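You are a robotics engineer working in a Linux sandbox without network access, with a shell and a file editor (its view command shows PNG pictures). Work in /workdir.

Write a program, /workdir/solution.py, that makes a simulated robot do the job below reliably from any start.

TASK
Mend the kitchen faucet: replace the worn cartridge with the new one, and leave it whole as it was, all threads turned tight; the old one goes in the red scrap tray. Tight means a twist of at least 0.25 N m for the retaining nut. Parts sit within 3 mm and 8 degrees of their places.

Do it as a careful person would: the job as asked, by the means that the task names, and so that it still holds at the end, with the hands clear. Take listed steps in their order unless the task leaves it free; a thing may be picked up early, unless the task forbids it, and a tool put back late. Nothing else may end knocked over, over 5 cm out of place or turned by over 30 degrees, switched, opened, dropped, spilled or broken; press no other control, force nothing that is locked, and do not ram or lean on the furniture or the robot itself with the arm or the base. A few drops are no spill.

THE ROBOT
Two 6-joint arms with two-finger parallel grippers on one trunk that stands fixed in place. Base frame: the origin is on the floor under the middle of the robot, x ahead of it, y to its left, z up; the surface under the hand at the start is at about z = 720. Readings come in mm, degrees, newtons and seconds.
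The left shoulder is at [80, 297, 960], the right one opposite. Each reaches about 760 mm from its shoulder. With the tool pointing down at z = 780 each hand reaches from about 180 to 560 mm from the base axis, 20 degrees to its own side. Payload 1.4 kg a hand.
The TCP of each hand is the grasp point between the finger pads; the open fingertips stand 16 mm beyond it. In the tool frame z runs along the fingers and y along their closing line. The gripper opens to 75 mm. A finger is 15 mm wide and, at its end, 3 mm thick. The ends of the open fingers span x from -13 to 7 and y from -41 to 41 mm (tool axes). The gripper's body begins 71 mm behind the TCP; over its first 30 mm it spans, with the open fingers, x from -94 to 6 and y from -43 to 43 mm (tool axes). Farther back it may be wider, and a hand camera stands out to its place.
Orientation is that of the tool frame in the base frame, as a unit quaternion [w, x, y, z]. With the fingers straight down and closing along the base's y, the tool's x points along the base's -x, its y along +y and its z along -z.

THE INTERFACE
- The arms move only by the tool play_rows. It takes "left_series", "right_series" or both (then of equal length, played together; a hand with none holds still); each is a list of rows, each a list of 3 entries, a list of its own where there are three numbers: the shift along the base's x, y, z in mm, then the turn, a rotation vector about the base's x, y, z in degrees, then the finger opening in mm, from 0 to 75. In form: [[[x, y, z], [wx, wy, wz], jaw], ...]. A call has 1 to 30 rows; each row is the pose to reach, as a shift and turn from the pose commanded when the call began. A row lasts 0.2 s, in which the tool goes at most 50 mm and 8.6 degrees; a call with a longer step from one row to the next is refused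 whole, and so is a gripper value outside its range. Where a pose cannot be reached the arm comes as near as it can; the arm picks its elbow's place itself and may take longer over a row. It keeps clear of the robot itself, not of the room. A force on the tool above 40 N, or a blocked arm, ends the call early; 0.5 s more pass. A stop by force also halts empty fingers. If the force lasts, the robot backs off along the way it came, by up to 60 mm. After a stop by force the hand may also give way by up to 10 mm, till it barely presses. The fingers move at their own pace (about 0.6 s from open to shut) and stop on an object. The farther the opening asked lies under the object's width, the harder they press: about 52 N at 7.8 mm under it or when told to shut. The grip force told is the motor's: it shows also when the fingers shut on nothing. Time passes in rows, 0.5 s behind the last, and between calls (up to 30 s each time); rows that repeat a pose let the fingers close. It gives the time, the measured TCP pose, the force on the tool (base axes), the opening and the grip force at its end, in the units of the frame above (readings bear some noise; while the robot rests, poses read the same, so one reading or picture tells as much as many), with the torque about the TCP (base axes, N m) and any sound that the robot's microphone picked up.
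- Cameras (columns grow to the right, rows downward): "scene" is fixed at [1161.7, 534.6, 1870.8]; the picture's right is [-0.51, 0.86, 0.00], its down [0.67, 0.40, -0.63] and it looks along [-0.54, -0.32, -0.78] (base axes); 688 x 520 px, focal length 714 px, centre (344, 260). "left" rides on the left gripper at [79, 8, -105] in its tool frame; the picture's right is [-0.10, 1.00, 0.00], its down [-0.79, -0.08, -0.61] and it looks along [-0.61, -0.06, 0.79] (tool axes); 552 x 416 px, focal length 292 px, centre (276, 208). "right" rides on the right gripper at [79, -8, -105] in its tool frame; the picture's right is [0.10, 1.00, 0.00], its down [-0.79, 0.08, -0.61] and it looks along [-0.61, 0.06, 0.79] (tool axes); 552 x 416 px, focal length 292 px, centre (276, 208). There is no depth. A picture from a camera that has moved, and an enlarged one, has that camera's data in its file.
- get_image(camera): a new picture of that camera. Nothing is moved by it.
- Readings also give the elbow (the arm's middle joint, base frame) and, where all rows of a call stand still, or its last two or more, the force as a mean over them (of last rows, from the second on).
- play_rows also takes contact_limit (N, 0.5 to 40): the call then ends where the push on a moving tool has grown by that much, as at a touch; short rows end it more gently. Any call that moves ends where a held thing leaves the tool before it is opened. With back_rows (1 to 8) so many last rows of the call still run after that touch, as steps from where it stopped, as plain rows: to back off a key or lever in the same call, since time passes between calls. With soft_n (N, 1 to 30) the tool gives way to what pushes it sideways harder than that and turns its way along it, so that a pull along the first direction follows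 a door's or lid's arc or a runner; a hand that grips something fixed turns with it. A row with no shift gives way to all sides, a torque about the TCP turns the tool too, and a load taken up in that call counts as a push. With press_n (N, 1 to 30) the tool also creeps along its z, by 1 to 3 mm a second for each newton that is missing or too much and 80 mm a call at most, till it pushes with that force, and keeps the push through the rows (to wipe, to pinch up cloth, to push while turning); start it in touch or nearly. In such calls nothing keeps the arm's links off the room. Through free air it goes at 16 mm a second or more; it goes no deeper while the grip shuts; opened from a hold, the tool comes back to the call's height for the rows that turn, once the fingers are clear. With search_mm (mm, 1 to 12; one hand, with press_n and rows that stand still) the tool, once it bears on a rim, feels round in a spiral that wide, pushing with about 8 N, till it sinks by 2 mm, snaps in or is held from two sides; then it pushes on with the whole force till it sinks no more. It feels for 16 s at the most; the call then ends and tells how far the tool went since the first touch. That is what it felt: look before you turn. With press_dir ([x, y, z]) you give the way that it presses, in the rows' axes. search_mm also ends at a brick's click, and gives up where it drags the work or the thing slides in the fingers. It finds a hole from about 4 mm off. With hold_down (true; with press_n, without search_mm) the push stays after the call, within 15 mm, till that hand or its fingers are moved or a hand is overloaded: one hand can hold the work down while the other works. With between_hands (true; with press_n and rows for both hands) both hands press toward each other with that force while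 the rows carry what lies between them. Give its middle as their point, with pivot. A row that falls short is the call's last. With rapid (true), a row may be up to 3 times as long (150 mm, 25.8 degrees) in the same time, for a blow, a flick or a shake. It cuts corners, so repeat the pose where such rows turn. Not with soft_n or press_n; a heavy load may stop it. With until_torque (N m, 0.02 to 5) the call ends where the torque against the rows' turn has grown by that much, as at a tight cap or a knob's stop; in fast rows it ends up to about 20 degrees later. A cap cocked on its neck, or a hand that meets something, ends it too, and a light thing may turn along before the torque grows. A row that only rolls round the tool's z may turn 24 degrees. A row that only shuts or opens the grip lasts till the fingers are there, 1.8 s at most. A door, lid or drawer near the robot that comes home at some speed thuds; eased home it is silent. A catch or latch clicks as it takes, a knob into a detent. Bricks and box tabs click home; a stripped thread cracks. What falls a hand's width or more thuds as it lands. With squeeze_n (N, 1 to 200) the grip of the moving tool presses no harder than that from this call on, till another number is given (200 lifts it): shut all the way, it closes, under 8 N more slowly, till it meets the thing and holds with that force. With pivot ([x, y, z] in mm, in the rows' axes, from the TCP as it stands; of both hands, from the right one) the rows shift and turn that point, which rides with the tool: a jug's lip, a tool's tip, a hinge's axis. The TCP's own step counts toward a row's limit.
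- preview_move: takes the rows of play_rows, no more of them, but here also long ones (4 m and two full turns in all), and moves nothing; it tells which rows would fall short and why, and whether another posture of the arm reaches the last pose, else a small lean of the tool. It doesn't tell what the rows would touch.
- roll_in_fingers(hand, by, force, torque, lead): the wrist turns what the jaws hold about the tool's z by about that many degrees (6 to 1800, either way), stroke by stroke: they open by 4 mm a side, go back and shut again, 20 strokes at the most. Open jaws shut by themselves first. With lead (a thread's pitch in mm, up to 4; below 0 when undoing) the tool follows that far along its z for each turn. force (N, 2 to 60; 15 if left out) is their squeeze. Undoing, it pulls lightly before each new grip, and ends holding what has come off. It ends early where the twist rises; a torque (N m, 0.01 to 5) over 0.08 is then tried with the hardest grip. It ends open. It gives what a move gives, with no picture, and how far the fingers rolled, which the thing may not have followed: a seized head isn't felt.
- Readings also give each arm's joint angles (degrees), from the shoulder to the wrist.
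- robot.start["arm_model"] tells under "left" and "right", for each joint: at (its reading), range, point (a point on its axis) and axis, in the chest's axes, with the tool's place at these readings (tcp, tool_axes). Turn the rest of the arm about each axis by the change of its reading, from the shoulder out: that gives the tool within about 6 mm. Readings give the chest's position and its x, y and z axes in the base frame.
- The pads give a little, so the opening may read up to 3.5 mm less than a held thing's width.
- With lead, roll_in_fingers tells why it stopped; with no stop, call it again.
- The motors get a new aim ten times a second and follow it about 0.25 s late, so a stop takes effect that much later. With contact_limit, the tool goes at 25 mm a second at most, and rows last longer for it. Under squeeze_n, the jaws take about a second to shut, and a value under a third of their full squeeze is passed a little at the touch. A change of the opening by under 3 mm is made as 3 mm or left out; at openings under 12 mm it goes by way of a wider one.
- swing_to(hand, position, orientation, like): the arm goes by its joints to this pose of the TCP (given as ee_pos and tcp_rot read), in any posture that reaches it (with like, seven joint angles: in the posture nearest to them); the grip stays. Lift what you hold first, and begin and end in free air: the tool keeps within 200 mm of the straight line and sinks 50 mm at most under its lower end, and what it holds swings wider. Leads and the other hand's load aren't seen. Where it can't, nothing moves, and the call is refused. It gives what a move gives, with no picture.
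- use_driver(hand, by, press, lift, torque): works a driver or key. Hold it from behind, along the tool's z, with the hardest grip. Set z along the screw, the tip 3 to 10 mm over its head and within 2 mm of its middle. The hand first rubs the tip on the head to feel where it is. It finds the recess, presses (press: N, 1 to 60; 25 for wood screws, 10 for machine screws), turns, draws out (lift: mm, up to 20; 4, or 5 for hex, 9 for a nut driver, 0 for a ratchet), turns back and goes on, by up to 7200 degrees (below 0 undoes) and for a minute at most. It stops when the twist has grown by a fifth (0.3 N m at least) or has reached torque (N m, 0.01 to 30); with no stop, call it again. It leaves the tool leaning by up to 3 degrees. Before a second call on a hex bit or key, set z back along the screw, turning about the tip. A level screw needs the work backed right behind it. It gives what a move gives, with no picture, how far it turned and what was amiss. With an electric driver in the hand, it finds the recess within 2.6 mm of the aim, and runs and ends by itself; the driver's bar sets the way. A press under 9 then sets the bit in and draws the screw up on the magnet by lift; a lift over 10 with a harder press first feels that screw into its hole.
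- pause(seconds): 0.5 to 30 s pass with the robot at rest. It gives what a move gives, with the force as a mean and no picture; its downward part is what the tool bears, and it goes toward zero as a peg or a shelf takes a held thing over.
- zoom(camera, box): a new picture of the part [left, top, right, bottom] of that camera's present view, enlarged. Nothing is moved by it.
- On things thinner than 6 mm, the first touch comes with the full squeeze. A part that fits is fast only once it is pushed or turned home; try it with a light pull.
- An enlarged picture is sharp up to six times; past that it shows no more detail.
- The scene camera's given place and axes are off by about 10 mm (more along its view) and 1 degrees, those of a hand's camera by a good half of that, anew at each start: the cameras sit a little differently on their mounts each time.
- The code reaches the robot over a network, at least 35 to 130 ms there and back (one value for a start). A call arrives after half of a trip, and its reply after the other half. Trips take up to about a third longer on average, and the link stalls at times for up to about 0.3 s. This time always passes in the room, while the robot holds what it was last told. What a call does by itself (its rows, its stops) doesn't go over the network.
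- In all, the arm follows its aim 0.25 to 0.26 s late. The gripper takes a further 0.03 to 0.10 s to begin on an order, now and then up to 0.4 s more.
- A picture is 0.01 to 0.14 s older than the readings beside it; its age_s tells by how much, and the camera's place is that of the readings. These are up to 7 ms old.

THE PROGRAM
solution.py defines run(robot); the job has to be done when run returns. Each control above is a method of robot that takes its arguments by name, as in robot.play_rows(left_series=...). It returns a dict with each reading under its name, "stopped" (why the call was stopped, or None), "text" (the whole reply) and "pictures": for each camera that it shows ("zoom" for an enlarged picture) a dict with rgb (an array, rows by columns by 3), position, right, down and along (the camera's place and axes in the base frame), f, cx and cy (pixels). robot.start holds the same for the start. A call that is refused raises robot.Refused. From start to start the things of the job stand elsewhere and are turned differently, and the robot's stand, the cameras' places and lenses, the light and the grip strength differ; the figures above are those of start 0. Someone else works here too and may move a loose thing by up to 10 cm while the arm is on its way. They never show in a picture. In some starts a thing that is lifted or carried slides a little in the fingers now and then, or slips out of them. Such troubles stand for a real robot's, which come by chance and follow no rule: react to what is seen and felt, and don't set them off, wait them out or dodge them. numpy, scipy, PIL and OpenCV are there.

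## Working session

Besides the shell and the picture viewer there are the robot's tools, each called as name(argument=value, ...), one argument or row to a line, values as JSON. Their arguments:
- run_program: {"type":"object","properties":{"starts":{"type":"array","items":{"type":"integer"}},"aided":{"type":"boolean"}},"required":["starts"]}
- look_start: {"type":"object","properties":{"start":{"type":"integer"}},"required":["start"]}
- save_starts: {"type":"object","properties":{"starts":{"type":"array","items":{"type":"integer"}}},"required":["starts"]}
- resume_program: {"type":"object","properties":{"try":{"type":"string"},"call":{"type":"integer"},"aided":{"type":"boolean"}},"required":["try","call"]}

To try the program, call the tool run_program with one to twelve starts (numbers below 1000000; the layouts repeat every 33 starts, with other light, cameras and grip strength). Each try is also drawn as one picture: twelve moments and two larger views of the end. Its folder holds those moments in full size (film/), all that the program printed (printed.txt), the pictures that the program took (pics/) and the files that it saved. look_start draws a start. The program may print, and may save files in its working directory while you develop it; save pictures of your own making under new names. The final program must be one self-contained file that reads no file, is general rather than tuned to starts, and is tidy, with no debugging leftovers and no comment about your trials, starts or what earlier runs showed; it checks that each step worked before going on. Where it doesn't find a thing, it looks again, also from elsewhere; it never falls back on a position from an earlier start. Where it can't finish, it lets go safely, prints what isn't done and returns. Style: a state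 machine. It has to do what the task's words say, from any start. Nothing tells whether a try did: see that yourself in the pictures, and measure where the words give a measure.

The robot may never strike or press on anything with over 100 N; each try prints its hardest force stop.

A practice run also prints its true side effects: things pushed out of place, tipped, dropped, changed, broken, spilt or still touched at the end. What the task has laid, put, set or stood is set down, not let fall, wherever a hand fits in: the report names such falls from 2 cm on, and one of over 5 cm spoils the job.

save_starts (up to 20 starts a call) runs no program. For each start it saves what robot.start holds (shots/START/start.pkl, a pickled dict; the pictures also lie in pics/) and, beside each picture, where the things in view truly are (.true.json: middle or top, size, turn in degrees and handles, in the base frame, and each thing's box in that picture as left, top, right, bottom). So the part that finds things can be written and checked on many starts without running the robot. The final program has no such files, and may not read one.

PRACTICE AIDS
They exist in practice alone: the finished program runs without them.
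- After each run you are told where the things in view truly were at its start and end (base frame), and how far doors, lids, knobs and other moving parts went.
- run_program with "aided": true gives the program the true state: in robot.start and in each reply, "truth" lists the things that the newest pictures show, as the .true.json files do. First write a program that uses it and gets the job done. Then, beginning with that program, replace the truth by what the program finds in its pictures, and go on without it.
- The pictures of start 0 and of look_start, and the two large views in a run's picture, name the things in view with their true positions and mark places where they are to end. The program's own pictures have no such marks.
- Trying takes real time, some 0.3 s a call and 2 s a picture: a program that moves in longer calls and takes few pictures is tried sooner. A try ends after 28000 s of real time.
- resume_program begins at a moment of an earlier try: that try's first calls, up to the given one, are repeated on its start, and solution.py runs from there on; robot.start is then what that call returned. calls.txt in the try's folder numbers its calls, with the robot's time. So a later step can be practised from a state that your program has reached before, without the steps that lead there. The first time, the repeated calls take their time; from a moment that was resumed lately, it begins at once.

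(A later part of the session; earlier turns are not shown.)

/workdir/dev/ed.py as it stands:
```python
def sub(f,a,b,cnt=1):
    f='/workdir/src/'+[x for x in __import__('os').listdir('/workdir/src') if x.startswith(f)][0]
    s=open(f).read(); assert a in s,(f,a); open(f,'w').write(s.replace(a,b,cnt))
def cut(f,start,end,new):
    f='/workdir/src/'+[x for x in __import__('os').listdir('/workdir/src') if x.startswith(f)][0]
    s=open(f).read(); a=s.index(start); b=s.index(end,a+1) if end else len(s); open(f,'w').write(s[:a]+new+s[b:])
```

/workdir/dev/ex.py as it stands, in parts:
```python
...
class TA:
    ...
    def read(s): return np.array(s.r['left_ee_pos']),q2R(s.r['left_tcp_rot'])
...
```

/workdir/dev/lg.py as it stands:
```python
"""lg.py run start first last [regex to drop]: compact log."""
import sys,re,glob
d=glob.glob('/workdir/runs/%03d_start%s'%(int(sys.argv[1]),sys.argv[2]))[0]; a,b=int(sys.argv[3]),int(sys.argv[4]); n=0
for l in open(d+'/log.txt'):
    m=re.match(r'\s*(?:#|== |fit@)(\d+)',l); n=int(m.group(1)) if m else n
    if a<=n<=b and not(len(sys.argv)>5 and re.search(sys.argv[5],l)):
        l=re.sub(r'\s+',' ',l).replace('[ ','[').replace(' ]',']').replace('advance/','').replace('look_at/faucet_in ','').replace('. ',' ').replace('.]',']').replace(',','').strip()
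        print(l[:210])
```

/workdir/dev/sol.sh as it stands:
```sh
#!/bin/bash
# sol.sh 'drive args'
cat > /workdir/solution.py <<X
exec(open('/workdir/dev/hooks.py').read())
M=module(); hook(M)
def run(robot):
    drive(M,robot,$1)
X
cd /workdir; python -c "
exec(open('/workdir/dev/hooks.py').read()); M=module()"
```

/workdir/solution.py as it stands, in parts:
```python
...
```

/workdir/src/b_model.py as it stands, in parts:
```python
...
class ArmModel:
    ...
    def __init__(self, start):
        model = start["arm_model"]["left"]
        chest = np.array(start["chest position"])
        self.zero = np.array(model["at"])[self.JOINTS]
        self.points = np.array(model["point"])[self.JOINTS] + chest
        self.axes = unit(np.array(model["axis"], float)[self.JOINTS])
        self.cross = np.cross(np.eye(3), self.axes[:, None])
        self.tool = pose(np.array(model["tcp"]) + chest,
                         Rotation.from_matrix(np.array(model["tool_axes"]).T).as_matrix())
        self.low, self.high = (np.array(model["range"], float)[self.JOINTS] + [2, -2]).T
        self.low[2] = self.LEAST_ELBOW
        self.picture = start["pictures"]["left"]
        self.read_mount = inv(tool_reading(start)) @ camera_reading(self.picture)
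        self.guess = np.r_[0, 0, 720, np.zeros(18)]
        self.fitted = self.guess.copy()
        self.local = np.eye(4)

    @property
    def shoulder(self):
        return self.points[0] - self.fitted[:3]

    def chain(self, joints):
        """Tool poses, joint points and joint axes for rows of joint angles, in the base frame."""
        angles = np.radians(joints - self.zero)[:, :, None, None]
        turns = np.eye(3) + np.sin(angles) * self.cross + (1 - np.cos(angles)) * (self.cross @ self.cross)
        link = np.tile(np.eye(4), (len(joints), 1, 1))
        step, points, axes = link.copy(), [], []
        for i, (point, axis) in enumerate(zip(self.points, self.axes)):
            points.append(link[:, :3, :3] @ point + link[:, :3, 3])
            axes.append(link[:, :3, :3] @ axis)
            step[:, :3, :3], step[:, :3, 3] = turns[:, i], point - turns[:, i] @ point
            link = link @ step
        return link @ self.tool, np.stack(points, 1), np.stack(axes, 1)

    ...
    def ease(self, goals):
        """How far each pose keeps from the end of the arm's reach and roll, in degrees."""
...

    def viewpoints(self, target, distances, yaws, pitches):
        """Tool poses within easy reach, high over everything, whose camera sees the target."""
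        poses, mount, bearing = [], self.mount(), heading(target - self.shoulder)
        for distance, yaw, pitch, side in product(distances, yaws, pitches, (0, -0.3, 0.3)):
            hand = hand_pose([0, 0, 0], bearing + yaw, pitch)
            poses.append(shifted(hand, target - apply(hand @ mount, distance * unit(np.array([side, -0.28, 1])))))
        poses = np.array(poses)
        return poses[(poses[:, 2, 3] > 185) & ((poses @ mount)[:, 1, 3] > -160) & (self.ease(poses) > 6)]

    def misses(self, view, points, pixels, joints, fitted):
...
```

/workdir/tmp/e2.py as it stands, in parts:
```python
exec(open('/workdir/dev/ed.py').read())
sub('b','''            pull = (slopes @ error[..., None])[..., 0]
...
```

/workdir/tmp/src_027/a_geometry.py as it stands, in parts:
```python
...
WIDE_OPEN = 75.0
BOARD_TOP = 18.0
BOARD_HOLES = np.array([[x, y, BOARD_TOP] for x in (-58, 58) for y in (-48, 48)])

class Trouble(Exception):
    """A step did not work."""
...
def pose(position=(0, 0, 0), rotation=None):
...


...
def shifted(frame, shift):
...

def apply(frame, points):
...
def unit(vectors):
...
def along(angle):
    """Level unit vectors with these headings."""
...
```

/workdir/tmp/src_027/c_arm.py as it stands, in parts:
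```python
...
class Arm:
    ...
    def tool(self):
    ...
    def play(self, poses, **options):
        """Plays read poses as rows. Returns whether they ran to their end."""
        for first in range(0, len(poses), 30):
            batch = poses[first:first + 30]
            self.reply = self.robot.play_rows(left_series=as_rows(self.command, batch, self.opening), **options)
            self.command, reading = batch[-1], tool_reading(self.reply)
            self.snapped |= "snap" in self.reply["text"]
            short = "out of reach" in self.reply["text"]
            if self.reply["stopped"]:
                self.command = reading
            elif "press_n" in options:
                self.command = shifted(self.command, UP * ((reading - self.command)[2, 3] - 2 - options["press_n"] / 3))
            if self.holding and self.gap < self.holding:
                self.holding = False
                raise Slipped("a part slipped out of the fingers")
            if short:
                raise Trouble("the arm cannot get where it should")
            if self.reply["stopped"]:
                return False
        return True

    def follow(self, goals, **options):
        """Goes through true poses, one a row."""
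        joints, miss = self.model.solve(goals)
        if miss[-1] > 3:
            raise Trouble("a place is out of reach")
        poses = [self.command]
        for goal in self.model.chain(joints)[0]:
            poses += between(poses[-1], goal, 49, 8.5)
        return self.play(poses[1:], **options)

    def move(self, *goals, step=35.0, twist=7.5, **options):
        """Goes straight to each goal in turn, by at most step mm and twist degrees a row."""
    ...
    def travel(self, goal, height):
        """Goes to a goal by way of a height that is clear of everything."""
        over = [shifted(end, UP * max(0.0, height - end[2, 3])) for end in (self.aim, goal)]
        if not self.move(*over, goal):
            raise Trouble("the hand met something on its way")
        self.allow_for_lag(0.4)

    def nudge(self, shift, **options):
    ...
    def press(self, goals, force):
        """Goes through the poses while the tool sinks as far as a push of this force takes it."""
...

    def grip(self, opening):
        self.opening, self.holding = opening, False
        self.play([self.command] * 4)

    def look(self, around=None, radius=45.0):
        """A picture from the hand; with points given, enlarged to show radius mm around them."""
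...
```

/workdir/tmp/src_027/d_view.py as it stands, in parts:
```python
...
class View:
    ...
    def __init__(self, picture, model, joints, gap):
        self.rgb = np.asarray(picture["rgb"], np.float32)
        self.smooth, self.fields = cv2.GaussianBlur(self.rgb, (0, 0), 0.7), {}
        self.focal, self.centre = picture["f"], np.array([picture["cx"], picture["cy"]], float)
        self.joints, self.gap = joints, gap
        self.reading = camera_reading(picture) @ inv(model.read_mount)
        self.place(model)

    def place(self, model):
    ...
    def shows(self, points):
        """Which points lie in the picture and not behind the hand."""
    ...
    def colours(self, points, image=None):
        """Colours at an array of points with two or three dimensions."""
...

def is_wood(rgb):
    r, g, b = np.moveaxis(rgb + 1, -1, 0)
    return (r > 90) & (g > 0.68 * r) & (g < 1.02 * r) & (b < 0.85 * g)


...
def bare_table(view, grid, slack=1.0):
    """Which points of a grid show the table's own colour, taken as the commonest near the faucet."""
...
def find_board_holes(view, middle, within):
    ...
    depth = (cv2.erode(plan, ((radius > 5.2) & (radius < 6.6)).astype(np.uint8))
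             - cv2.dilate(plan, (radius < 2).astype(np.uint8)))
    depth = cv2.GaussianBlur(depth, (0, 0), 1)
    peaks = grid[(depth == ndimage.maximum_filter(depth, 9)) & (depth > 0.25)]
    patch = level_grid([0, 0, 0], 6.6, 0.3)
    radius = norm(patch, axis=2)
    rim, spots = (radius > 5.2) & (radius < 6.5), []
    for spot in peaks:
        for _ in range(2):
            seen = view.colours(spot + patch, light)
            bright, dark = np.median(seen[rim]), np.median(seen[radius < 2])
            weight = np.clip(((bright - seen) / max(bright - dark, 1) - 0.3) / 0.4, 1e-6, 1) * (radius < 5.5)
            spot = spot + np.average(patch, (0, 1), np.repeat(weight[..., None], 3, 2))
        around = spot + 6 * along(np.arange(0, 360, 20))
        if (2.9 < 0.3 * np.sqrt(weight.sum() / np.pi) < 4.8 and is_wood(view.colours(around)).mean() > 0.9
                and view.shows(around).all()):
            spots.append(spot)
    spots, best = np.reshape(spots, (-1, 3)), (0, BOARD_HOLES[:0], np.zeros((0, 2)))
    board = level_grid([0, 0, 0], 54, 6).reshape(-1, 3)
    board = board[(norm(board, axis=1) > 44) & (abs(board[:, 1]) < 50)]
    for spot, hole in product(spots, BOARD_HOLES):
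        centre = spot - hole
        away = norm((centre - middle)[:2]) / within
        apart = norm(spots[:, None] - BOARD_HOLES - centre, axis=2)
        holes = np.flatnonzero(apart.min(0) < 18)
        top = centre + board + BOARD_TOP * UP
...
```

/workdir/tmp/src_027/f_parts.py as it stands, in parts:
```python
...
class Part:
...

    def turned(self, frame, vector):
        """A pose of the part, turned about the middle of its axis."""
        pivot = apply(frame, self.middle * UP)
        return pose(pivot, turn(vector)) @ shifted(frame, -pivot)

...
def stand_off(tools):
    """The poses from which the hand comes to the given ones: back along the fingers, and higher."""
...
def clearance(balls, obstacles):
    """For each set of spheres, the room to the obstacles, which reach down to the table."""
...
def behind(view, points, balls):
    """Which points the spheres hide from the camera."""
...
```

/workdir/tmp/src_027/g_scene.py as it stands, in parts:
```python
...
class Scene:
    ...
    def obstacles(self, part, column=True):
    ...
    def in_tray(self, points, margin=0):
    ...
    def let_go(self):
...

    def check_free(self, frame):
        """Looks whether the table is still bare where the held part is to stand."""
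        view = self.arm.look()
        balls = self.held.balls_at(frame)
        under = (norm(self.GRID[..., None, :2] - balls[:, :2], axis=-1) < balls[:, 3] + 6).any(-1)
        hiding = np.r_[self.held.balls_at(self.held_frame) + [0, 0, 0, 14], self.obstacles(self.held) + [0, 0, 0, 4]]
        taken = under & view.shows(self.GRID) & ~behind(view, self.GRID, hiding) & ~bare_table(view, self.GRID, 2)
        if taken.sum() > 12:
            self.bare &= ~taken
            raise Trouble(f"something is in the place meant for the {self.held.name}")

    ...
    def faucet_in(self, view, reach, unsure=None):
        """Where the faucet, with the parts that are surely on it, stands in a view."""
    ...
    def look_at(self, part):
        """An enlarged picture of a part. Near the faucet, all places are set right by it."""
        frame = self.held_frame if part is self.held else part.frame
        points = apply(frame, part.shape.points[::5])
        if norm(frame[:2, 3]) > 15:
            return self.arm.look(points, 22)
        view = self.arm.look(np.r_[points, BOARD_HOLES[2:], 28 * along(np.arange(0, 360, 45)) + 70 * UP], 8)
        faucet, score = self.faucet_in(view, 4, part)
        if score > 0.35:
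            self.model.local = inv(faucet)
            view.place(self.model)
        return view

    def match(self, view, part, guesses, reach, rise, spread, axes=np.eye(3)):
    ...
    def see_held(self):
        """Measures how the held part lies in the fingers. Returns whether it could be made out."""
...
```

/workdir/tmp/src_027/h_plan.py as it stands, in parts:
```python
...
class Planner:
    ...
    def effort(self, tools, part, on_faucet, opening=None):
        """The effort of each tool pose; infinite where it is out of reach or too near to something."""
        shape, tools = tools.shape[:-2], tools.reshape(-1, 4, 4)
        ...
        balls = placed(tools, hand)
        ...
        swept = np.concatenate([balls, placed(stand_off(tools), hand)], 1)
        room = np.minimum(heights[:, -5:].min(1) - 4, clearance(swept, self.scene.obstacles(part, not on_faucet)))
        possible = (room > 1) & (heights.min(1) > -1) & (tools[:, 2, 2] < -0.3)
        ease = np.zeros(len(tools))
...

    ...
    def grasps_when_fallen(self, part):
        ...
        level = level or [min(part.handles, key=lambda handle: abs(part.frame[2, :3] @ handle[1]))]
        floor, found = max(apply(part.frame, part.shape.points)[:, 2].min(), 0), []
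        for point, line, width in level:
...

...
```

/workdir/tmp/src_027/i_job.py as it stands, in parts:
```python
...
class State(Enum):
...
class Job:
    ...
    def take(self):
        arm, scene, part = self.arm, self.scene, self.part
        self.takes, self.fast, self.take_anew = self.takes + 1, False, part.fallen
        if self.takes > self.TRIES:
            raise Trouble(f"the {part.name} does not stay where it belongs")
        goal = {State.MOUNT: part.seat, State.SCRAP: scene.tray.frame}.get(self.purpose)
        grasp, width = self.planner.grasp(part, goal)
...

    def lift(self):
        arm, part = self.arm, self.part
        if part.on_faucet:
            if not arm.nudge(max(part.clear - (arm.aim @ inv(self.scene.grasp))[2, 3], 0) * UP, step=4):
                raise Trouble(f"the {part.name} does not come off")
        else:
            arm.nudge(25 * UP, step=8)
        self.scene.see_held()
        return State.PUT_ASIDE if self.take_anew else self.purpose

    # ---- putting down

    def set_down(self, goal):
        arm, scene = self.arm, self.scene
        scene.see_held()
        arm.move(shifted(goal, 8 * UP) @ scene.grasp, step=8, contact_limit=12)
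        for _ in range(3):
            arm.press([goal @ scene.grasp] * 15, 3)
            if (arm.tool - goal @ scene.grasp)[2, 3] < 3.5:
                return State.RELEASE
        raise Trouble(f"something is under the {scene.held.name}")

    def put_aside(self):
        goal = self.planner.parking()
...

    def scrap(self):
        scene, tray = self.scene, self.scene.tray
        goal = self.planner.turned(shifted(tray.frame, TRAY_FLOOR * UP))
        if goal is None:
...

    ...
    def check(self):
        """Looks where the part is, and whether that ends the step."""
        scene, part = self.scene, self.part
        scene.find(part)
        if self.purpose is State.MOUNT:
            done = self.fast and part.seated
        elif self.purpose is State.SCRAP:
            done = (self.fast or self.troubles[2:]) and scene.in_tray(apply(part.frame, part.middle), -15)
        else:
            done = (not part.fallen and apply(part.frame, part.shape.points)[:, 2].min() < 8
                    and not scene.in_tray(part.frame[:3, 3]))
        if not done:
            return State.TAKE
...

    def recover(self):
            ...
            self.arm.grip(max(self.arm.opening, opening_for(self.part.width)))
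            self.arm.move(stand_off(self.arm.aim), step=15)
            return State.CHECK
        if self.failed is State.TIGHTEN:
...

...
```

```bash
cd /workdir; cat > tmp/e3.py <<'X'
exec(open('/workdir/dev/ed.py').read())
# white balance
sub('a','''BOARD_TOP = 18.0
''','''ROBOT_FRONT = 165.0
ROOM_COLOUR = np.array([1.18, 1.0, 0.79])
BOARD_TOP = 18.0
''')
sub('b','''        self.picture = start["pictures"]["left"]
''','''        self.picture = start["pictures"]["left"]
        self.gains = white_balance(self.picture["rgb"])
''')
sub('d','''        self.rgb = np.asarray(picture["rgb"], np.float32)
''','''        self.rgb = (picture["rgb"] * model.gains).astype(np.float32)
''')
sub('d','''def is_wood(rgb):
    r, g, b = np.moveaxis(rgb + 1, -1, 0)
    return (r > 90) & (g > 0.68 * r) & (g < 1.02 * r) & (b < 0.85 * g)
''','''def white_balance(rgb):
    """The gains that take a camera's colour cast out, judged by a picture of the room."""
    lit = rgb[(rgb.max(2) < 250) & (rgb[..., 1] > 60)].astype(float)
    return np.clip(ROOM_COLOUR / np.median(lit / lit[:, 1:2], 0), 0.8, 1.25)


def is_wood(rgb):
    r, g, b = np.moveaxis(rgb + 1, -1, 0)
    return (r > 90) & (g > 0.68 * r) & (g < 1.04 * r) & (b < 0.88 * g)
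''')
sub('d','is_wood(view.colours(around)).mean() > 0.9','is_wood(view.colours(around)).mean() > 0.75')
sub('b','''        return poses[(poses[:, 2, 3] > 185) & ((poses @ mount)[:, 1, 3] > -160) & (self.ease(poses) > 6)]
''','''        eyes = (poses @ mount)[:, :3, 3]
        return poses[(poses[:, 2, 3] > 185) & (eyes[:, 0] > self.front) & (eyes[:, 1] > -160) & (self.ease(poses) > 6)]
''')
sub('b','''    def chain(self''','''    @property
    def front(self):
        """The x at which the robot's own body ends."""
        return ROBOT_FRONT - self.fitted[0]

    def chain(self''')
# arm
sub('c','''            if self.reply["stopped"]:
                self.command = reading
''','''            if self.reply["stopped"] or short:
                self.command = reading
''')
sub('c','if miss[-1] > 3:','if miss[-1] > 3 or miss.max() > 45:')
sub('c','if not self.move(*over, goal):','if not self.move(*over, goal, goal):')
# scene
sub('g','''        taken = under & view.shows(self.GRID) & ~behind(view, self.GRID, hiding) & ~bare_table(view, self.GRID, 2)
''','''        plain = view.shows(self.GRID) & ~behind(view, self.GRID, hiding) & (unit(view.eye - self.GRID)[..., 2] > 0.45)
        taken = under & plain & ~bare_table(view, self.GRID, 2)
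''')
sub('g','''    def check_free(self''','''    def back_off(self):
        """Takes the open hand back from whatever lies between its fingers."""
        if self.arm.tool[2, 3] < 160:
            with suppress(Trouble):
                self.arm.move(stand_off(self.arm.aim), step=15)

    def check_free(self''')
sub('g','''        view = self.arm.look(np.r_[points, BOARD_HOLES[2:], 28 * along(np.arange(0, 360, 45)) + 70 * UP], 8)
        faucet, score = self.faucet_in(view, 4, part)
        if score > 0.35:
            self.model.local = inv(faucet)
            view.place(self.model)
        return view
''','''        for _ in range(2):
            view = self.arm.look(np.r_[points, BOARD_HOLES[2:], 28 * along(np.arange(0, 360, 45)) + 70 * UP], 8)
            faucet, score = self.faucet_in(view, 4, part)
            if score > 0.35:
                self.model.local = inv(faucet)
                view.place(self.model)
                break
            self.arm.rest()
        return view
''')
sub('c','''    def grip(self, opening):
        self.opening, self.holding = opening, False
        self.play([self.command] * 4)
''','''    def rest(self):
        self.play([self.command] * 4)

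    def grip(self, opening):
        self.opening, self.holding = opening, False
        self.rest()
''')
# job
cut('i','    def lift(self):','    # ---- putting down','''    def lift(self):
        arm, scene, part = self.arm, self.scene, self.part
        rise = (part.clear if part.on_faucet else 30) - part.lowest(arm.aim @ inv(scene.grasp))
        if rise > 0 and not arm.nudge(rise * UP, step=4 if part.on_faucet else 8):
            raise Trouble(f"the {part.name} does not come off")
        scene.see_held()
        return State.PUT_ASIDE if self.take_anew else self.purpose

''')
cut('i','    def set_down(self','    def put_aside','''    def set_down(self, goal):
        arm, scene = self.arm, self.scene
        scene.see_held()
        arm.move(shifted(goal, 12 * UP) @ scene.grasp, step=8, contact_limit=12)
        arm.press([goal @ scene.grasp] * 12, 2)
        if (arm.tool - goal @ scene.grasp)[2, 3] > 10:
            raise Trouble(f"something is under the {scene.held.name}")
        return State.RELEASE

''')
sub('i','goal = self.planner.turned(shifted(tray.frame, TRAY_FLOOR * UP))','goal = self.planner.turned(pose([*tray.frame[:2, 3], TRAY_FLOOR]))')
sub('i','''        arm, scene, part = self.arm, self.scene, self.part
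        scene.let_go()
        part.lost = not part.on_faucet and part.frame[2, :3] @ part.rests[0][0] < 0.99
        arm.move(stand_off(arm.aim), step=15)
''','''        scene, part = self.scene, self.part
        scene.let_go()
        part.lost = not part.on_faucet and part.frame[2, :3] @ part.rests[0][0] < 0.99
        scene.back_off()
''')
sub('i','''            self.arm.move(stand_off(self.arm.aim), step=15)
''','''            self.scene.back_off()
''')
sub('i','''            done = (not part.fallen and apply(part.frame, part.shape.points)[:, 2].min() < 8
                    and not scene.in_tray(part.frame[:3, 3]))
''','''            done = not part.fallen and part.lowest(part.frame) < 10 and not scene.in_tray(part.frame[:3, 3])
''')
sub('f','''    def turned(self, frame''','''    def lowest(self, frame):
        return apply(frame, self.shape.points)[:, 2].min()

    def turned(self, frame''')
sub('h','max(apply(part.frame, part.shape.points)[:, 2].min(), 0)','max(part.lowest(part.frame), 0)')
sub('h','''        room = np.minimum(heights[:, -5:].min(1) - 4, clearance(swept, self.scene.obstacles(part, not on_faucet)))
''','''        room = np.min([heights[:, -5:].min(1) - 4, (swept[..., 0] - swept[..., 3]).min(1) - self.model.front,
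                       clearance(swept, self.scene.obstacles(part, not on_faucet))], 0)
''')
X
python tmp/e3.py; dev/sol.sh "strict=False"; grep -n "score" runs/027_start5/log.txt | grep see_held | awk '{for(i=1;i<=NF;i++) if($i=="score") printf "%s ", $(i+1)}'; python dev/lg.py 27 5 225 420 'fit@|settle|regrip|let_go|grip/' | cut -c1-130
```

```text
0.72 0.73 0.84 0.80 0.77 0.74 0.66 0.61 0.83 0.84 0.64 0.67 0.69 0.68 0.66 0.70 0.69 0.67 0.66 0.85 0.80 0.83 0.78 0.65 0.66 0.66 0.65 0.54 0.67 0.67 0.80 0.79 0.75 0.72 0.87 0.88 0.86 0.88 0.65 0.72 0.76 0.73 #228 424s mount p [-5.5 1.1 143.1] [-9.6 21.3 -0.3] e [-1.2 0.3 -2.5] F [0.8 -1.1 -0.6] Mz 0.02 gap 22.8
#232 433s mount/press p [0.1 0.1 139.4] [-9.2 16.6 0.5] e [1.4 -0.2 -6.8] F [-2.2 1.2 3.1] Mz 0.02 gap 22.8
#234 435s mount p [0.4 0 149.2] [-9.6 16.3 0.5] e [1.6 -0.2 -0.7] F [-0.3 -1.3 -0.2] Mz 0.03 gap 22.8
#235 436s mount p [-3.6 -0.6 144.1] [-9.8 21.9 0.1] e [0.6 -1.4 -1.4] F [1.1 -0.2 -1.1] Mz -0.02 gap 22.8
#239 445s mount/press p [-1.4 1.3 122] [-9.3 16.2 0.7] e [-0.2 1.1 -24.1] F [0.0 0.2 0.1] Mz -0.05 gap 22.8
== 240 PUSH_HOME new cartridge [cpu 57]
#241 452s push_home/press p [-1.8 -0.5 112.5] [-9.4 16.2 0.1] e [-0.7 -0.7 -7.3] F [-2.5 0.5 3.3] Mz 0.01 gap 22.8
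== 242 RELEASE new cartridge [cpu 57]
#245 456s release p [-8.5 2.5 168.3] [-9.9 16.6 -0.1] e [0.7 -0.3 -0.4] F [-0.7 0.4 -0.8] Mz 0.01 gap 43.8
== 245 CHECK new cartridge [cpu 57]
== 246 NEXT_STEP new cartridge [cpu 58]
== 246 TAKE nylon ring [cpu 58]
#247 460s take p [-69.3 144.4 80.7] [-9.9 12.5 0.3] e [3.9 -1 4] F [0.1 -0.1 0.6] Mz 0.04 gap 58.8
#249 463s take p [-69.5 143.7 22.2] [-10.1 12.2 0.3] e [-0.8 0.7 -0.4] F [-0.5 0.0 0.3] Mz -0.02 gap 58.8
== 252 LIFT nylon ring [cpu 58]
#253 468s lift p [-65.7 143.2 42.7] [-10.2 12.2 0.3] e [0.3 0.9 -2.1] F [-0.3 0.6 -0.6] Mz -0.02 gap 37.8
== 254 MOUNT nylon ring [cpu 59]
#255 471s mount p [-1 0.6 173.1] [-29.4 12.6 0.2] e [-0.1 0 0.1] F [-2.2 1.4 -0.9] Mz 0.01 gap 37.8
#258 474s mount p [-5.9 2.7 139.4] [-30.2 17.8 0.4] e [-1.1 -0.2 -0.5] F [1.8 -0.8 -0.3] Mz -0.03 gap 37.8
#261 482s mount/press p [-0.8 0.3 112.9] [-30.2 12.1 -0] e [-0.2 -0.2 -27.3] F [-0.8 0.6 4.2] Mz -0.06 gap 37.8
== 262 PUSH_HOME nylon ring [cpu 60]
== 262 RELEASE nylon ring [cpu 60]
#265 487s release p [-5.3 3.2 168.4] [-29.9 12.4 -0.1] e [0.7 -1.7 -1.6] F [0.4 0.4 0.1] Mz -0.03 gap 58.8
== 265 CHECK nylon ring [cpu 60]
== 266 NEXT_STEP nylon ring [cpu 61]
== 266 TAKE nut [cpu 61]
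#267 490s take p [11.2 145.9 79.9] [-11 12.6 -0] e [2.5 0.8 2.1] F [-0.5 0.5 0.5] Mz 0.05 gap 69.9
#269 494s take p [13.2 144.4 25.4] [-11.1 12.7 0] e [-1.2 -0.8 1.1] F [0.1 -0.3 1.1] Mz -0.01 gap 69.9
== 273 LIFT nut [cpu 62]
#274 500s lift p [15.1 143.8 44.8] [-11 12.4 0.5] e [-0.6 -1 -2.2] F [-0.1 -0.3 -1.1] Mz -0.02 gap 48.3
== 275 MOUNT nut [cpu 62]
#276 503s mount p [-1.3 1.4 174.1] [-30 12.4 -0.1] e [-0.7 0.9 -1.2] F [-0.6 0.5 -1.0] Mz -0.04 gap 48.3
#279 507s mount p [-5.2 3.8 130.1] [-30.2 17.9 0] e [-0.3 0.7 -0.3] F [1.8 -0.4 -0.5] Mz 0.04 gap 48.3
#282 516s mount/press p [0.4 -0.4 109.7] [-30.6 12.8 0.2] e [0.9 -0.8 -20.8] F [1.5 0.0 2.6] Mz -0.01 gap 48.3
== 283 PUSH_HOME nut [cpu 65]
#284 523s push_home/press p [-1.1 0.2 108.8] [-29.3 12 0.1] e [-2.2 0.8 1.4] F [-1.7 2.0 2.8] Mz 0.02 gap 48.3
== 285 SCREW_ON nut [cpu 67]
#291 539s screw_on p [-0.8 4.7 106.2] [-88.1 11.6 -0] e [-0.7 3.4 1.9] F [-0.5 0.2 3.8] Mz 0.05 gap 48.3
#296 554s screw_on p [-1.2 4.1 106.5] [-88.1 11.4 -0.2] e [-1.1 2.8 2.2] F [-0.2 1.9 3.5] Mz 0.08 gap 48.3
#301 568s screw_on p [-0.9 3.8 105.7] [-88.1 11.4 -0.4] e [-0.8 2.5 1.4] F [-4.5 1.7 3.1] Mz 0.03 gap 48.3
#306 582s screw_on p [-1.1 3.6 105.6] [-88.1 11.7 -0.3] e [-1 2.4 1.3] F [-4.3 1.9 3.0] Mz 0.04 gap 48.3
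#311 597s screw_on p [-0.5 4.5 105.6] [-87.9 11.9 -0.2] e [-0.4 3.3 1.4] F [-1.3 1.5 4.7] Mz 0.03 gap 48.3
#316 611s screw_on p [-1 4 104.9] [-88 11.4 -0.4] e [-0.9 2.8 0.6] F [-3.9 2.1 0.6] Mz 0.09 gap 48.6
#321 626s screw_on p [-1.1 3.5 104.6] [-88 11.9 -0.2] e [-1 2.3 0.3] F [-1.7 1.4 1.0] Mz 0.04 gap 48.3
#326 640s screw_on p [-1.2 4.1 105.2] [-87.9 11.4 -0.2] e [-1.1 2.8 0.9] F [-4.0 2.6 2.2] Mz 0.05 gap 48.6
#331 655s screw_on p [-1.3 4 105.2] [-87.8 11.6 -0.2] e [-1.2 2.8 0.9] F [2.0 -0.1 1.2] Mz 0.08 gap 48.6
#336 664s screw_on p [-3.8 1 106.2] [24.8 11.8 0.4] e [-4.7 0.6 2.7] F [0.1 -1.1 0.3] Mz -0.03 gap 48.6 stopped in row 4 (left han
== 336 TIGHTEN nut [cpu 67]
#341 670s tighten p [-2.7 0.3 106.6] [24.8 11.9 0.7] e [-1.6 0.8 -0.2] F [1.3 -1.1 -0.4] Mz 0.18 gap 48.3
#342 672s tighten p [-2.6 0.8 106.6] [24.7 12.1 0.3] e [-1.5 1.2 -0.2] F [1.0 -0.5 0.6] Mz 0.52 gap 48.3
== 342 RELEASE nut [cpu 67]
#345 676s release p [-6.5 -3.5 162.8] [21.2 12 0.3] e [0.9 -0.7 -0] F [0.2 -0.1 -0.5] Mz -0.01 gap 69.3
== 345 CHECK nut [cpu 67]
== 346 NEXT_STEP nut [cpu 70]
== 346 TAKE limit ring [cpu 70]
#347 681s take p [135.4 50.2 74.9] [-9.2 16.3 0.1] e [1.2 0 0.3] F [0.1 -0.3 1.5] Mz 0.01 gap 57.3
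#349 685s take p [139.6 45.2 22.1] [-9.5 15.5 0.3] e [-1.2 0.2 1.4] F [-2.8 1.0 0.5] Mz 0.02 gap 57.3
== 353 LIFT limit ring [cpu 71]
#354 690s lift p [141.8 44.7 39.1] [-9.8 15.8 -0.3] e [0.2 0.4 -3.6] F [2.4 -0.5 -0.6] Mz 0.03 gap 36.9
== 355 MOUNT limit ring [cpu 71]
#356 694s mount p [-3 2.1 170.1] [-29.4 15 -0] e [-0.8 0.8 -2.2] F [0.9 -0.5 0.3] Mz 0.01 gap 36.9
#359 698s mount p [-6.5 3.4 138.8] [-30.1 21.4 0.1] e [-0.4 -0.3 -0.2] F [1.1 -0.5 1.0] Mz 0.04 gap 36.9
#362 706s mount/press p [-2.7 1.4 124.1] [-30 15.6 0] e [-0.8 0.2 -15.1] F [0.5 0.4 3.0] Mz 0.02 gap 36.9
== 363 PUSH_HOME limit ring [cpu 74]
== 363 RELEASE limit ring [cpu 74]
#366 711s release p [-7.6 5.4 182] [-29.9 15.9 -0.1] e [1.1 -0.5 1.1] F [0.7 -0.1 0.0] Mz 0.01 gap 57.9
== 366 CHECK limit ring [cpu 74]
== 367 NEXT_STEP limit ring [cpu 76]
== 367 TAKE dome [cpu 76]
#368 716s take p [89.8 114.7 93.6] [-10.3 16.6 0.4] e [4.2 2 5.1] F [0.5 0.4 1.4] Mz -0.04 gap 74.7
#370 719s take p [92.2 112.8 36.8] [-10 15.9 0.3] e [-0.7 -0.2 2.2] F [-0.7 -0.6 0.7] Mz -0.02 gap 74.7
== 375 LIFT dome [cpu 76]
#376 726s lift p [92.9 111 52.3] [-9.8 15.6 0.2] e [-0.9 -0.2 -5.1] F [-0.7 -0.1 -1.3] Mz 0.0 gap 54.6
== 377 MOUNT dome [cpu 77]
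#378 729s mount p [-4 0.6 183.9] [-29.6 15.8 0.1] e [-1 -1.3 -1.7] F [0.6 -0.5 -0.6] Mz 0.01 gap 54.6
#382 734s mount p [-8 5.2 141.6] [-30.6 21.7 0.3] e [0.2 0.4 -1.5] F [0.7 0.4 0.0] Mz -0.02 gap 54.6
#385 743s mount/press p [-3.5 1 106.9] [-30.3 16.2 -0.2] e [-0.7 -0.7 -36.9] F [0.1 0.8 1.1] Mz -0.03 gap 54.6
== 386 PUSH_HOME dome [cpu 80]
== 386 SNAP_ON dome [cpu 80]
#387 748s snap_on/press p [-3.3 2 106.3] [-30.4 16 0.2] e [-0.6 0.3 1.9] F [-0.8 0.1 8.8] Mz -0.01 gap 54.6
#388 750s snap_on/press p [-3.7 2.6 104.6] [-30.4 15.9 0.3] e [-0.9 0.9 2.9] F [-2.5 2.3 11.3] Mz -0.06 gap 54.6 heard: snap
== 388 RELEASE dome [cpu 81]
#391 754s release p [-10.5 6.1 160.2] [-30.5 16.2 0.2] e [0.1 0.1 -0] F [0.3 0.3 -0.8] Mz 0.01 gap 74.7
== 391 CHECK dome [cpu 81]
== 392 NEXT_STEP dome [cpu 82]
== 392 TAKE lever [cpu 82]
#393 759s take p [35.6 -185.7 79.6] [-51.5 23.3 -11.5] e [0 -0.4 1.3] F [0.8 -1.8 0.2] Mz 0.02 gap 55.5
#395 762s take p [34 -200.5 30] [-52.6 23.2 -11.9] e [2.2 1.2 1.5] F [-0.9 1.3 0.0] Mz -0.04 gap 55.5
== 400 LIFT lever [cpu 83]
#401 769s lift p [31.8 -203 46.2] [-51.5 22.9 -11.8] e [1.1 1.2 -4.4] F [0.1 0.7 -1.9] Mz -0.01 gap 34.8
== 402 MOUNT lever [cpu 83]
#403 772s mount p [-1.7 0.2 172.3] [-54.9 8.2 0.1] e [-1.3 -0.5 0.4] F [0.2 0.5 -1.5] Mz 0.0 gap 34.8
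#406 775s mount p [-4.2 4.7 163.2] [-55.1 14.1 0.4] e [-1.2 0.3 -0.6] F [1.4 -1.3 -2.3] Mz -0.01 gap 34.8
#410 785s mount/press p [-0.9 0.7 139.9] [-56 8.5 -0.3] e [-0.5 0.1 -23.9] F [-0.8 -0.6 2.1] Mz 0.02 gap 34.8
== 411 PUSH_HOME lever [cpu 87]
== 411 RELEASE lever [cpu 87]
#414 790s release p [-0.5 2.8 197.2] [-55.8 8.9 -0] e [1.9 -2 0.8] F [-0.8 0.5 -0.2] Mz 0.02 gap 55.8
== 414 CHECK lever [cpu 87]
== 415 NEXT_STEP lever [cpu 89]
== 415 FINISH lever [cpu 89]
#416 794s finish/overlook p [-72.5 49 252.6] [-26.6 10.5 -0.1] e [2 -0.9 1.3] F [1.4 -1.0 0.4] Mz 0.02 gap 55.8
```

```bash
cd /workdir; ls; wc -l src/*; cat dev/sol.sh; cat dev/hooks.py; cat solution.py
```

```text
dev
pics
runs
shots
solution.py
src
start0
tmp
  123 src/a_geometry.py
  143 src/b_model.py
  138 src/c_arm.py
  187 src/d_view.py
  166 src/e_track.py
  172 src/f_parts.py
  356 src/g_scene.py
  136 src/h_plan.py
  312 src/i_job.py
 1733 total
#!/bin/bash
# sol.sh 'drive args'
cat > /workdir/solution.py <<X
exec(open('/workdir/dev/hooks.py').read())
M=module(); hook(M)
def run(robot):
    drive(M,robot,$1)
X
cd /workdir; python -c "
exec(open('/workdir/dev/hooks.py').read()); M=module()"
"""Dev wrapper: builds the program from src/, logs calls, keeps views, allows resuming."""
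import json,sys,os,glob,pickle,types,time,traceback
import numpy as np, cv2
np.set_printoptions(precision=2, suppress=True, linewidth=220)
def build(): return ''.join(open(f).read() for f in sorted(glob.glob('/workdir/src/*.py')))
def module(text=None):
    M=types.ModuleType('prog'); sys.modules['prog']=M
    text=text or build(); open('/tmp/prog_%d.py'%os.getpid(),'w').write(text)
    exec(compile(text,'/tmp/prog_%d.py'%os.getpid(),'exec'),M.__dict__); return M
def log(*a):
    with open('log.txt','a') as f: print(*a,file=f)
class Proxy:
    def __init__(s,robot): s.r=robot; s.start=robot.start; s.Refused=robot.Refused; s.n=0; s.seen={}; s.truth={}
    def __getattr__(s,name):
        f=getattr(s.r,name)
        def call(**kw):
            r=f(**kw); s.n+=1; s.kw=kw
            for t in r.get('truth') or []: s.truth[t['name']]=t
            return r
        return call
def callers():
    L=[f.name for f in traceback.extract_stack() if 'prog_' in f.filename or f.filename.endswith('solution.py')]
    return '/'.join([n for n in L if n not in('run','play','follow','move','nudge','<module>','<lambda>','<listcomp>','match','bring','travel')][-2:])
def hook(M):
    play=M.Arm.play
    def p(s,poses,**o):
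        try: return play(s,poses,**o)
        finally:
            r=s.reply; T=s.tool; e=M.tool_reading(r)[:3,3]-poses[-1][:3,3]
            extra=[l[:60]+(l[60:] if "reach" in l else "") for l in r['text'].split('\n') if not l.startswith(('left_','right_','chest','t:','left joints'))]
            log('#%d %.0fs'%(s.robot.n,r['t']),callers(),'p',T[:3,3].round(1),M.hand_angles(T).round(1),'e',e.round(1),'F',r['left_ft_force'],'Mz',r['left_moment'][2],'gap',r['left_finger_gap'],*extra)
    M.Arm.play=p
    look=M.Arm.look; M.VIEWS=[]
    def l(s,*a,**k):
        v=look(s,*a,**k); v.n=s.robot.n
        M.VIEWS.append(dict(n=v.n,focal=v.focal,centre=v.centre,joints=v.joints,gap=v.gap,reading=v.reading,tool=v.tool,camera=v.camera,who=callers(),truth=dict(s.robot.truth)))
        pickle.dump(M.VIEWS,open('views.pkl','wb')); return v
    M.Arm.look=l
    M.FITS=[]; tr=M.track
    def t(view,shape,frame,spread,others=(),*a,**k):
        t0=time.time(); fr,sc=tr(view,shape,frame,spread,others,*a,**k)
        P=M.visible_edges(view,shape,fr,others)[0]; M.FITS.append((view.n,view.pixels(P),sc,isinstance(shape,M.Group)))
        pickle.dump(M.FITS,open('fits.pkl','wb'))
        log('    fit@%d'%view.n,callers(),'group' if isinstance(shape,M.Group) else '',fr[:3,3].round(2),M.Rotation.from_matrix(fr[:3,:3]).as_euler('ZYX',degrees=True).round(1),'score %.2f n %d'%(sc,len(P)))
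        return fr,sc
    M.track=t
def views(M,run,start='*'):
    d=glob.glob('/workdir/runs/%03d_start%s'%(run,start))[0]; V=pickle.load(open(d+'/views.pkl','rb'))
    fs=sorted([f for f in glob.glob(d+'/pics/*.png') if '/000_' not in f and ('left' in f or 'zoom' in f) and json.load(open(f[:-4]+'.json')).get('position',[0,0,1500])[2]<1300],key=lambda f:int(os.path.basename(f).split('_')[0]))[-len(V):]
    out=[]
    for v,f in zip(V,fs):
        o=M.View.__new__(M.View); o.__dict__.update(v); o.rgb=cv2.imread(f)[:,:,::-1].astype('f4'); o.file=f; o.smooth=cv2.GaussianBlur(o.rgb,(0,0),.7); o.fields={}; out.append(o)
    return out

def old_views(M,run,gap=75):
    out=[]; mount=M.pose(np.array([79.5,7.75,-104.55])+[9.54,-3.15,-4.09],M.turn([.616,.476,.085])@M.turn([-28.45,-31.33,91.76]))
    for d in pickle.load(open(glob.glob('/workdir/runs/%03d*/data.pkl'%run)[0],'rb')):
        o=M.View.__new__(M.View); c=d['c']; o.rgb=c['rgb'].astype('f4'); o.smooth=cv2.GaussianBlur(o.rgb,(0,0),.7); o.fields={}
        o.focal=c['f']; o.centre=np.array([c['cx'],c['cy']]); o.gap=gap
        o.camera=M.pose(d['pose'][0]-[480,120,720],d['pose'][1]); o.tool=o.camera@np.linalg.inv(mount); out.append(o)
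    return out
def overlay(M,v,items,text='',k=2,im=None):
    if im is None: im=cv2.resize(v.rgb[:,:,::-1].astype(np.uint8),None,fx=k,fy=k,interpolation=cv2.INTER_CUBIC)
    for i,(sh,fr,oth) in enumerate(items):
        P,_=M.visible_edges(v,sh,fr,oth)
        for u in v.pixels(P): cv2.circle(im,(int(u[0]*k*8-4),int(u[1]*k*8-4)),6*k,[(0,255,0),(255,0,255),(255,255,0)][i%3],-1,cv2.LINE_AA,3)
    cv2.putText(im,text,(5,16*k),0,.5*k,(0,255,255),k)
    return im
sys.path.insert(0,'/workdir/dev'); from mont import mont
def drive(M,robot,resume=None,stop=None,patch=None,strict=False):
    """Runs the job state by state; keeps a pickle at each state's start. resume=(try, call)."""
    robot=Proxy(robot)
    if resume:
        job=pickle.load(open(sorted(glob.glob('/workdir/runs/%s/job_%04d_*.pkl'%resume))[-1],'rb')); robot.n=resume[1]
        job.robot=job.arm.robot=robot
        fresh=M.Scene(job.arm).parts
        for p,q in zip(job.scene.parts,fresh):
            keep={k:getattr(p,k) for k in ('frame','lost','key_votes')}; seat=p.seat; p.__dict__.update(q.__dict__); p.__dict__.update(keep)
    else: job=M.Job(robot)
    if patch: patch(job)
    k=0
    while job.state is not M.State.END:
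        job.robot=job.arm.robot=None; k+=1
        pickle.dump(job,open('job_%04d_%03d.pkl'%(robot.n,k),'wb')); job.robot=job.arm.robot=robot
        log('== %d %s %s  [cpu %.0f]'%(robot.n,job.state.name,job.part.name if job.part else '',time.process_time()))
        if stop and stop(job): break
        n=len(job.troubles); job.advance()
        if len(job.troubles)>n:
            log('!! TROUBLE',repr(job.troubles[-1])); print('TROUBLE at call',robot.n,job.part.name if job.part else '',repr(job.troubles[-1]))
            if strict: break
    return job
exec(open('/workdir/dev/hooks.py').read())
M=module(); hook(M)
def run(robot):
    drive(M,robot,strict=False)
```

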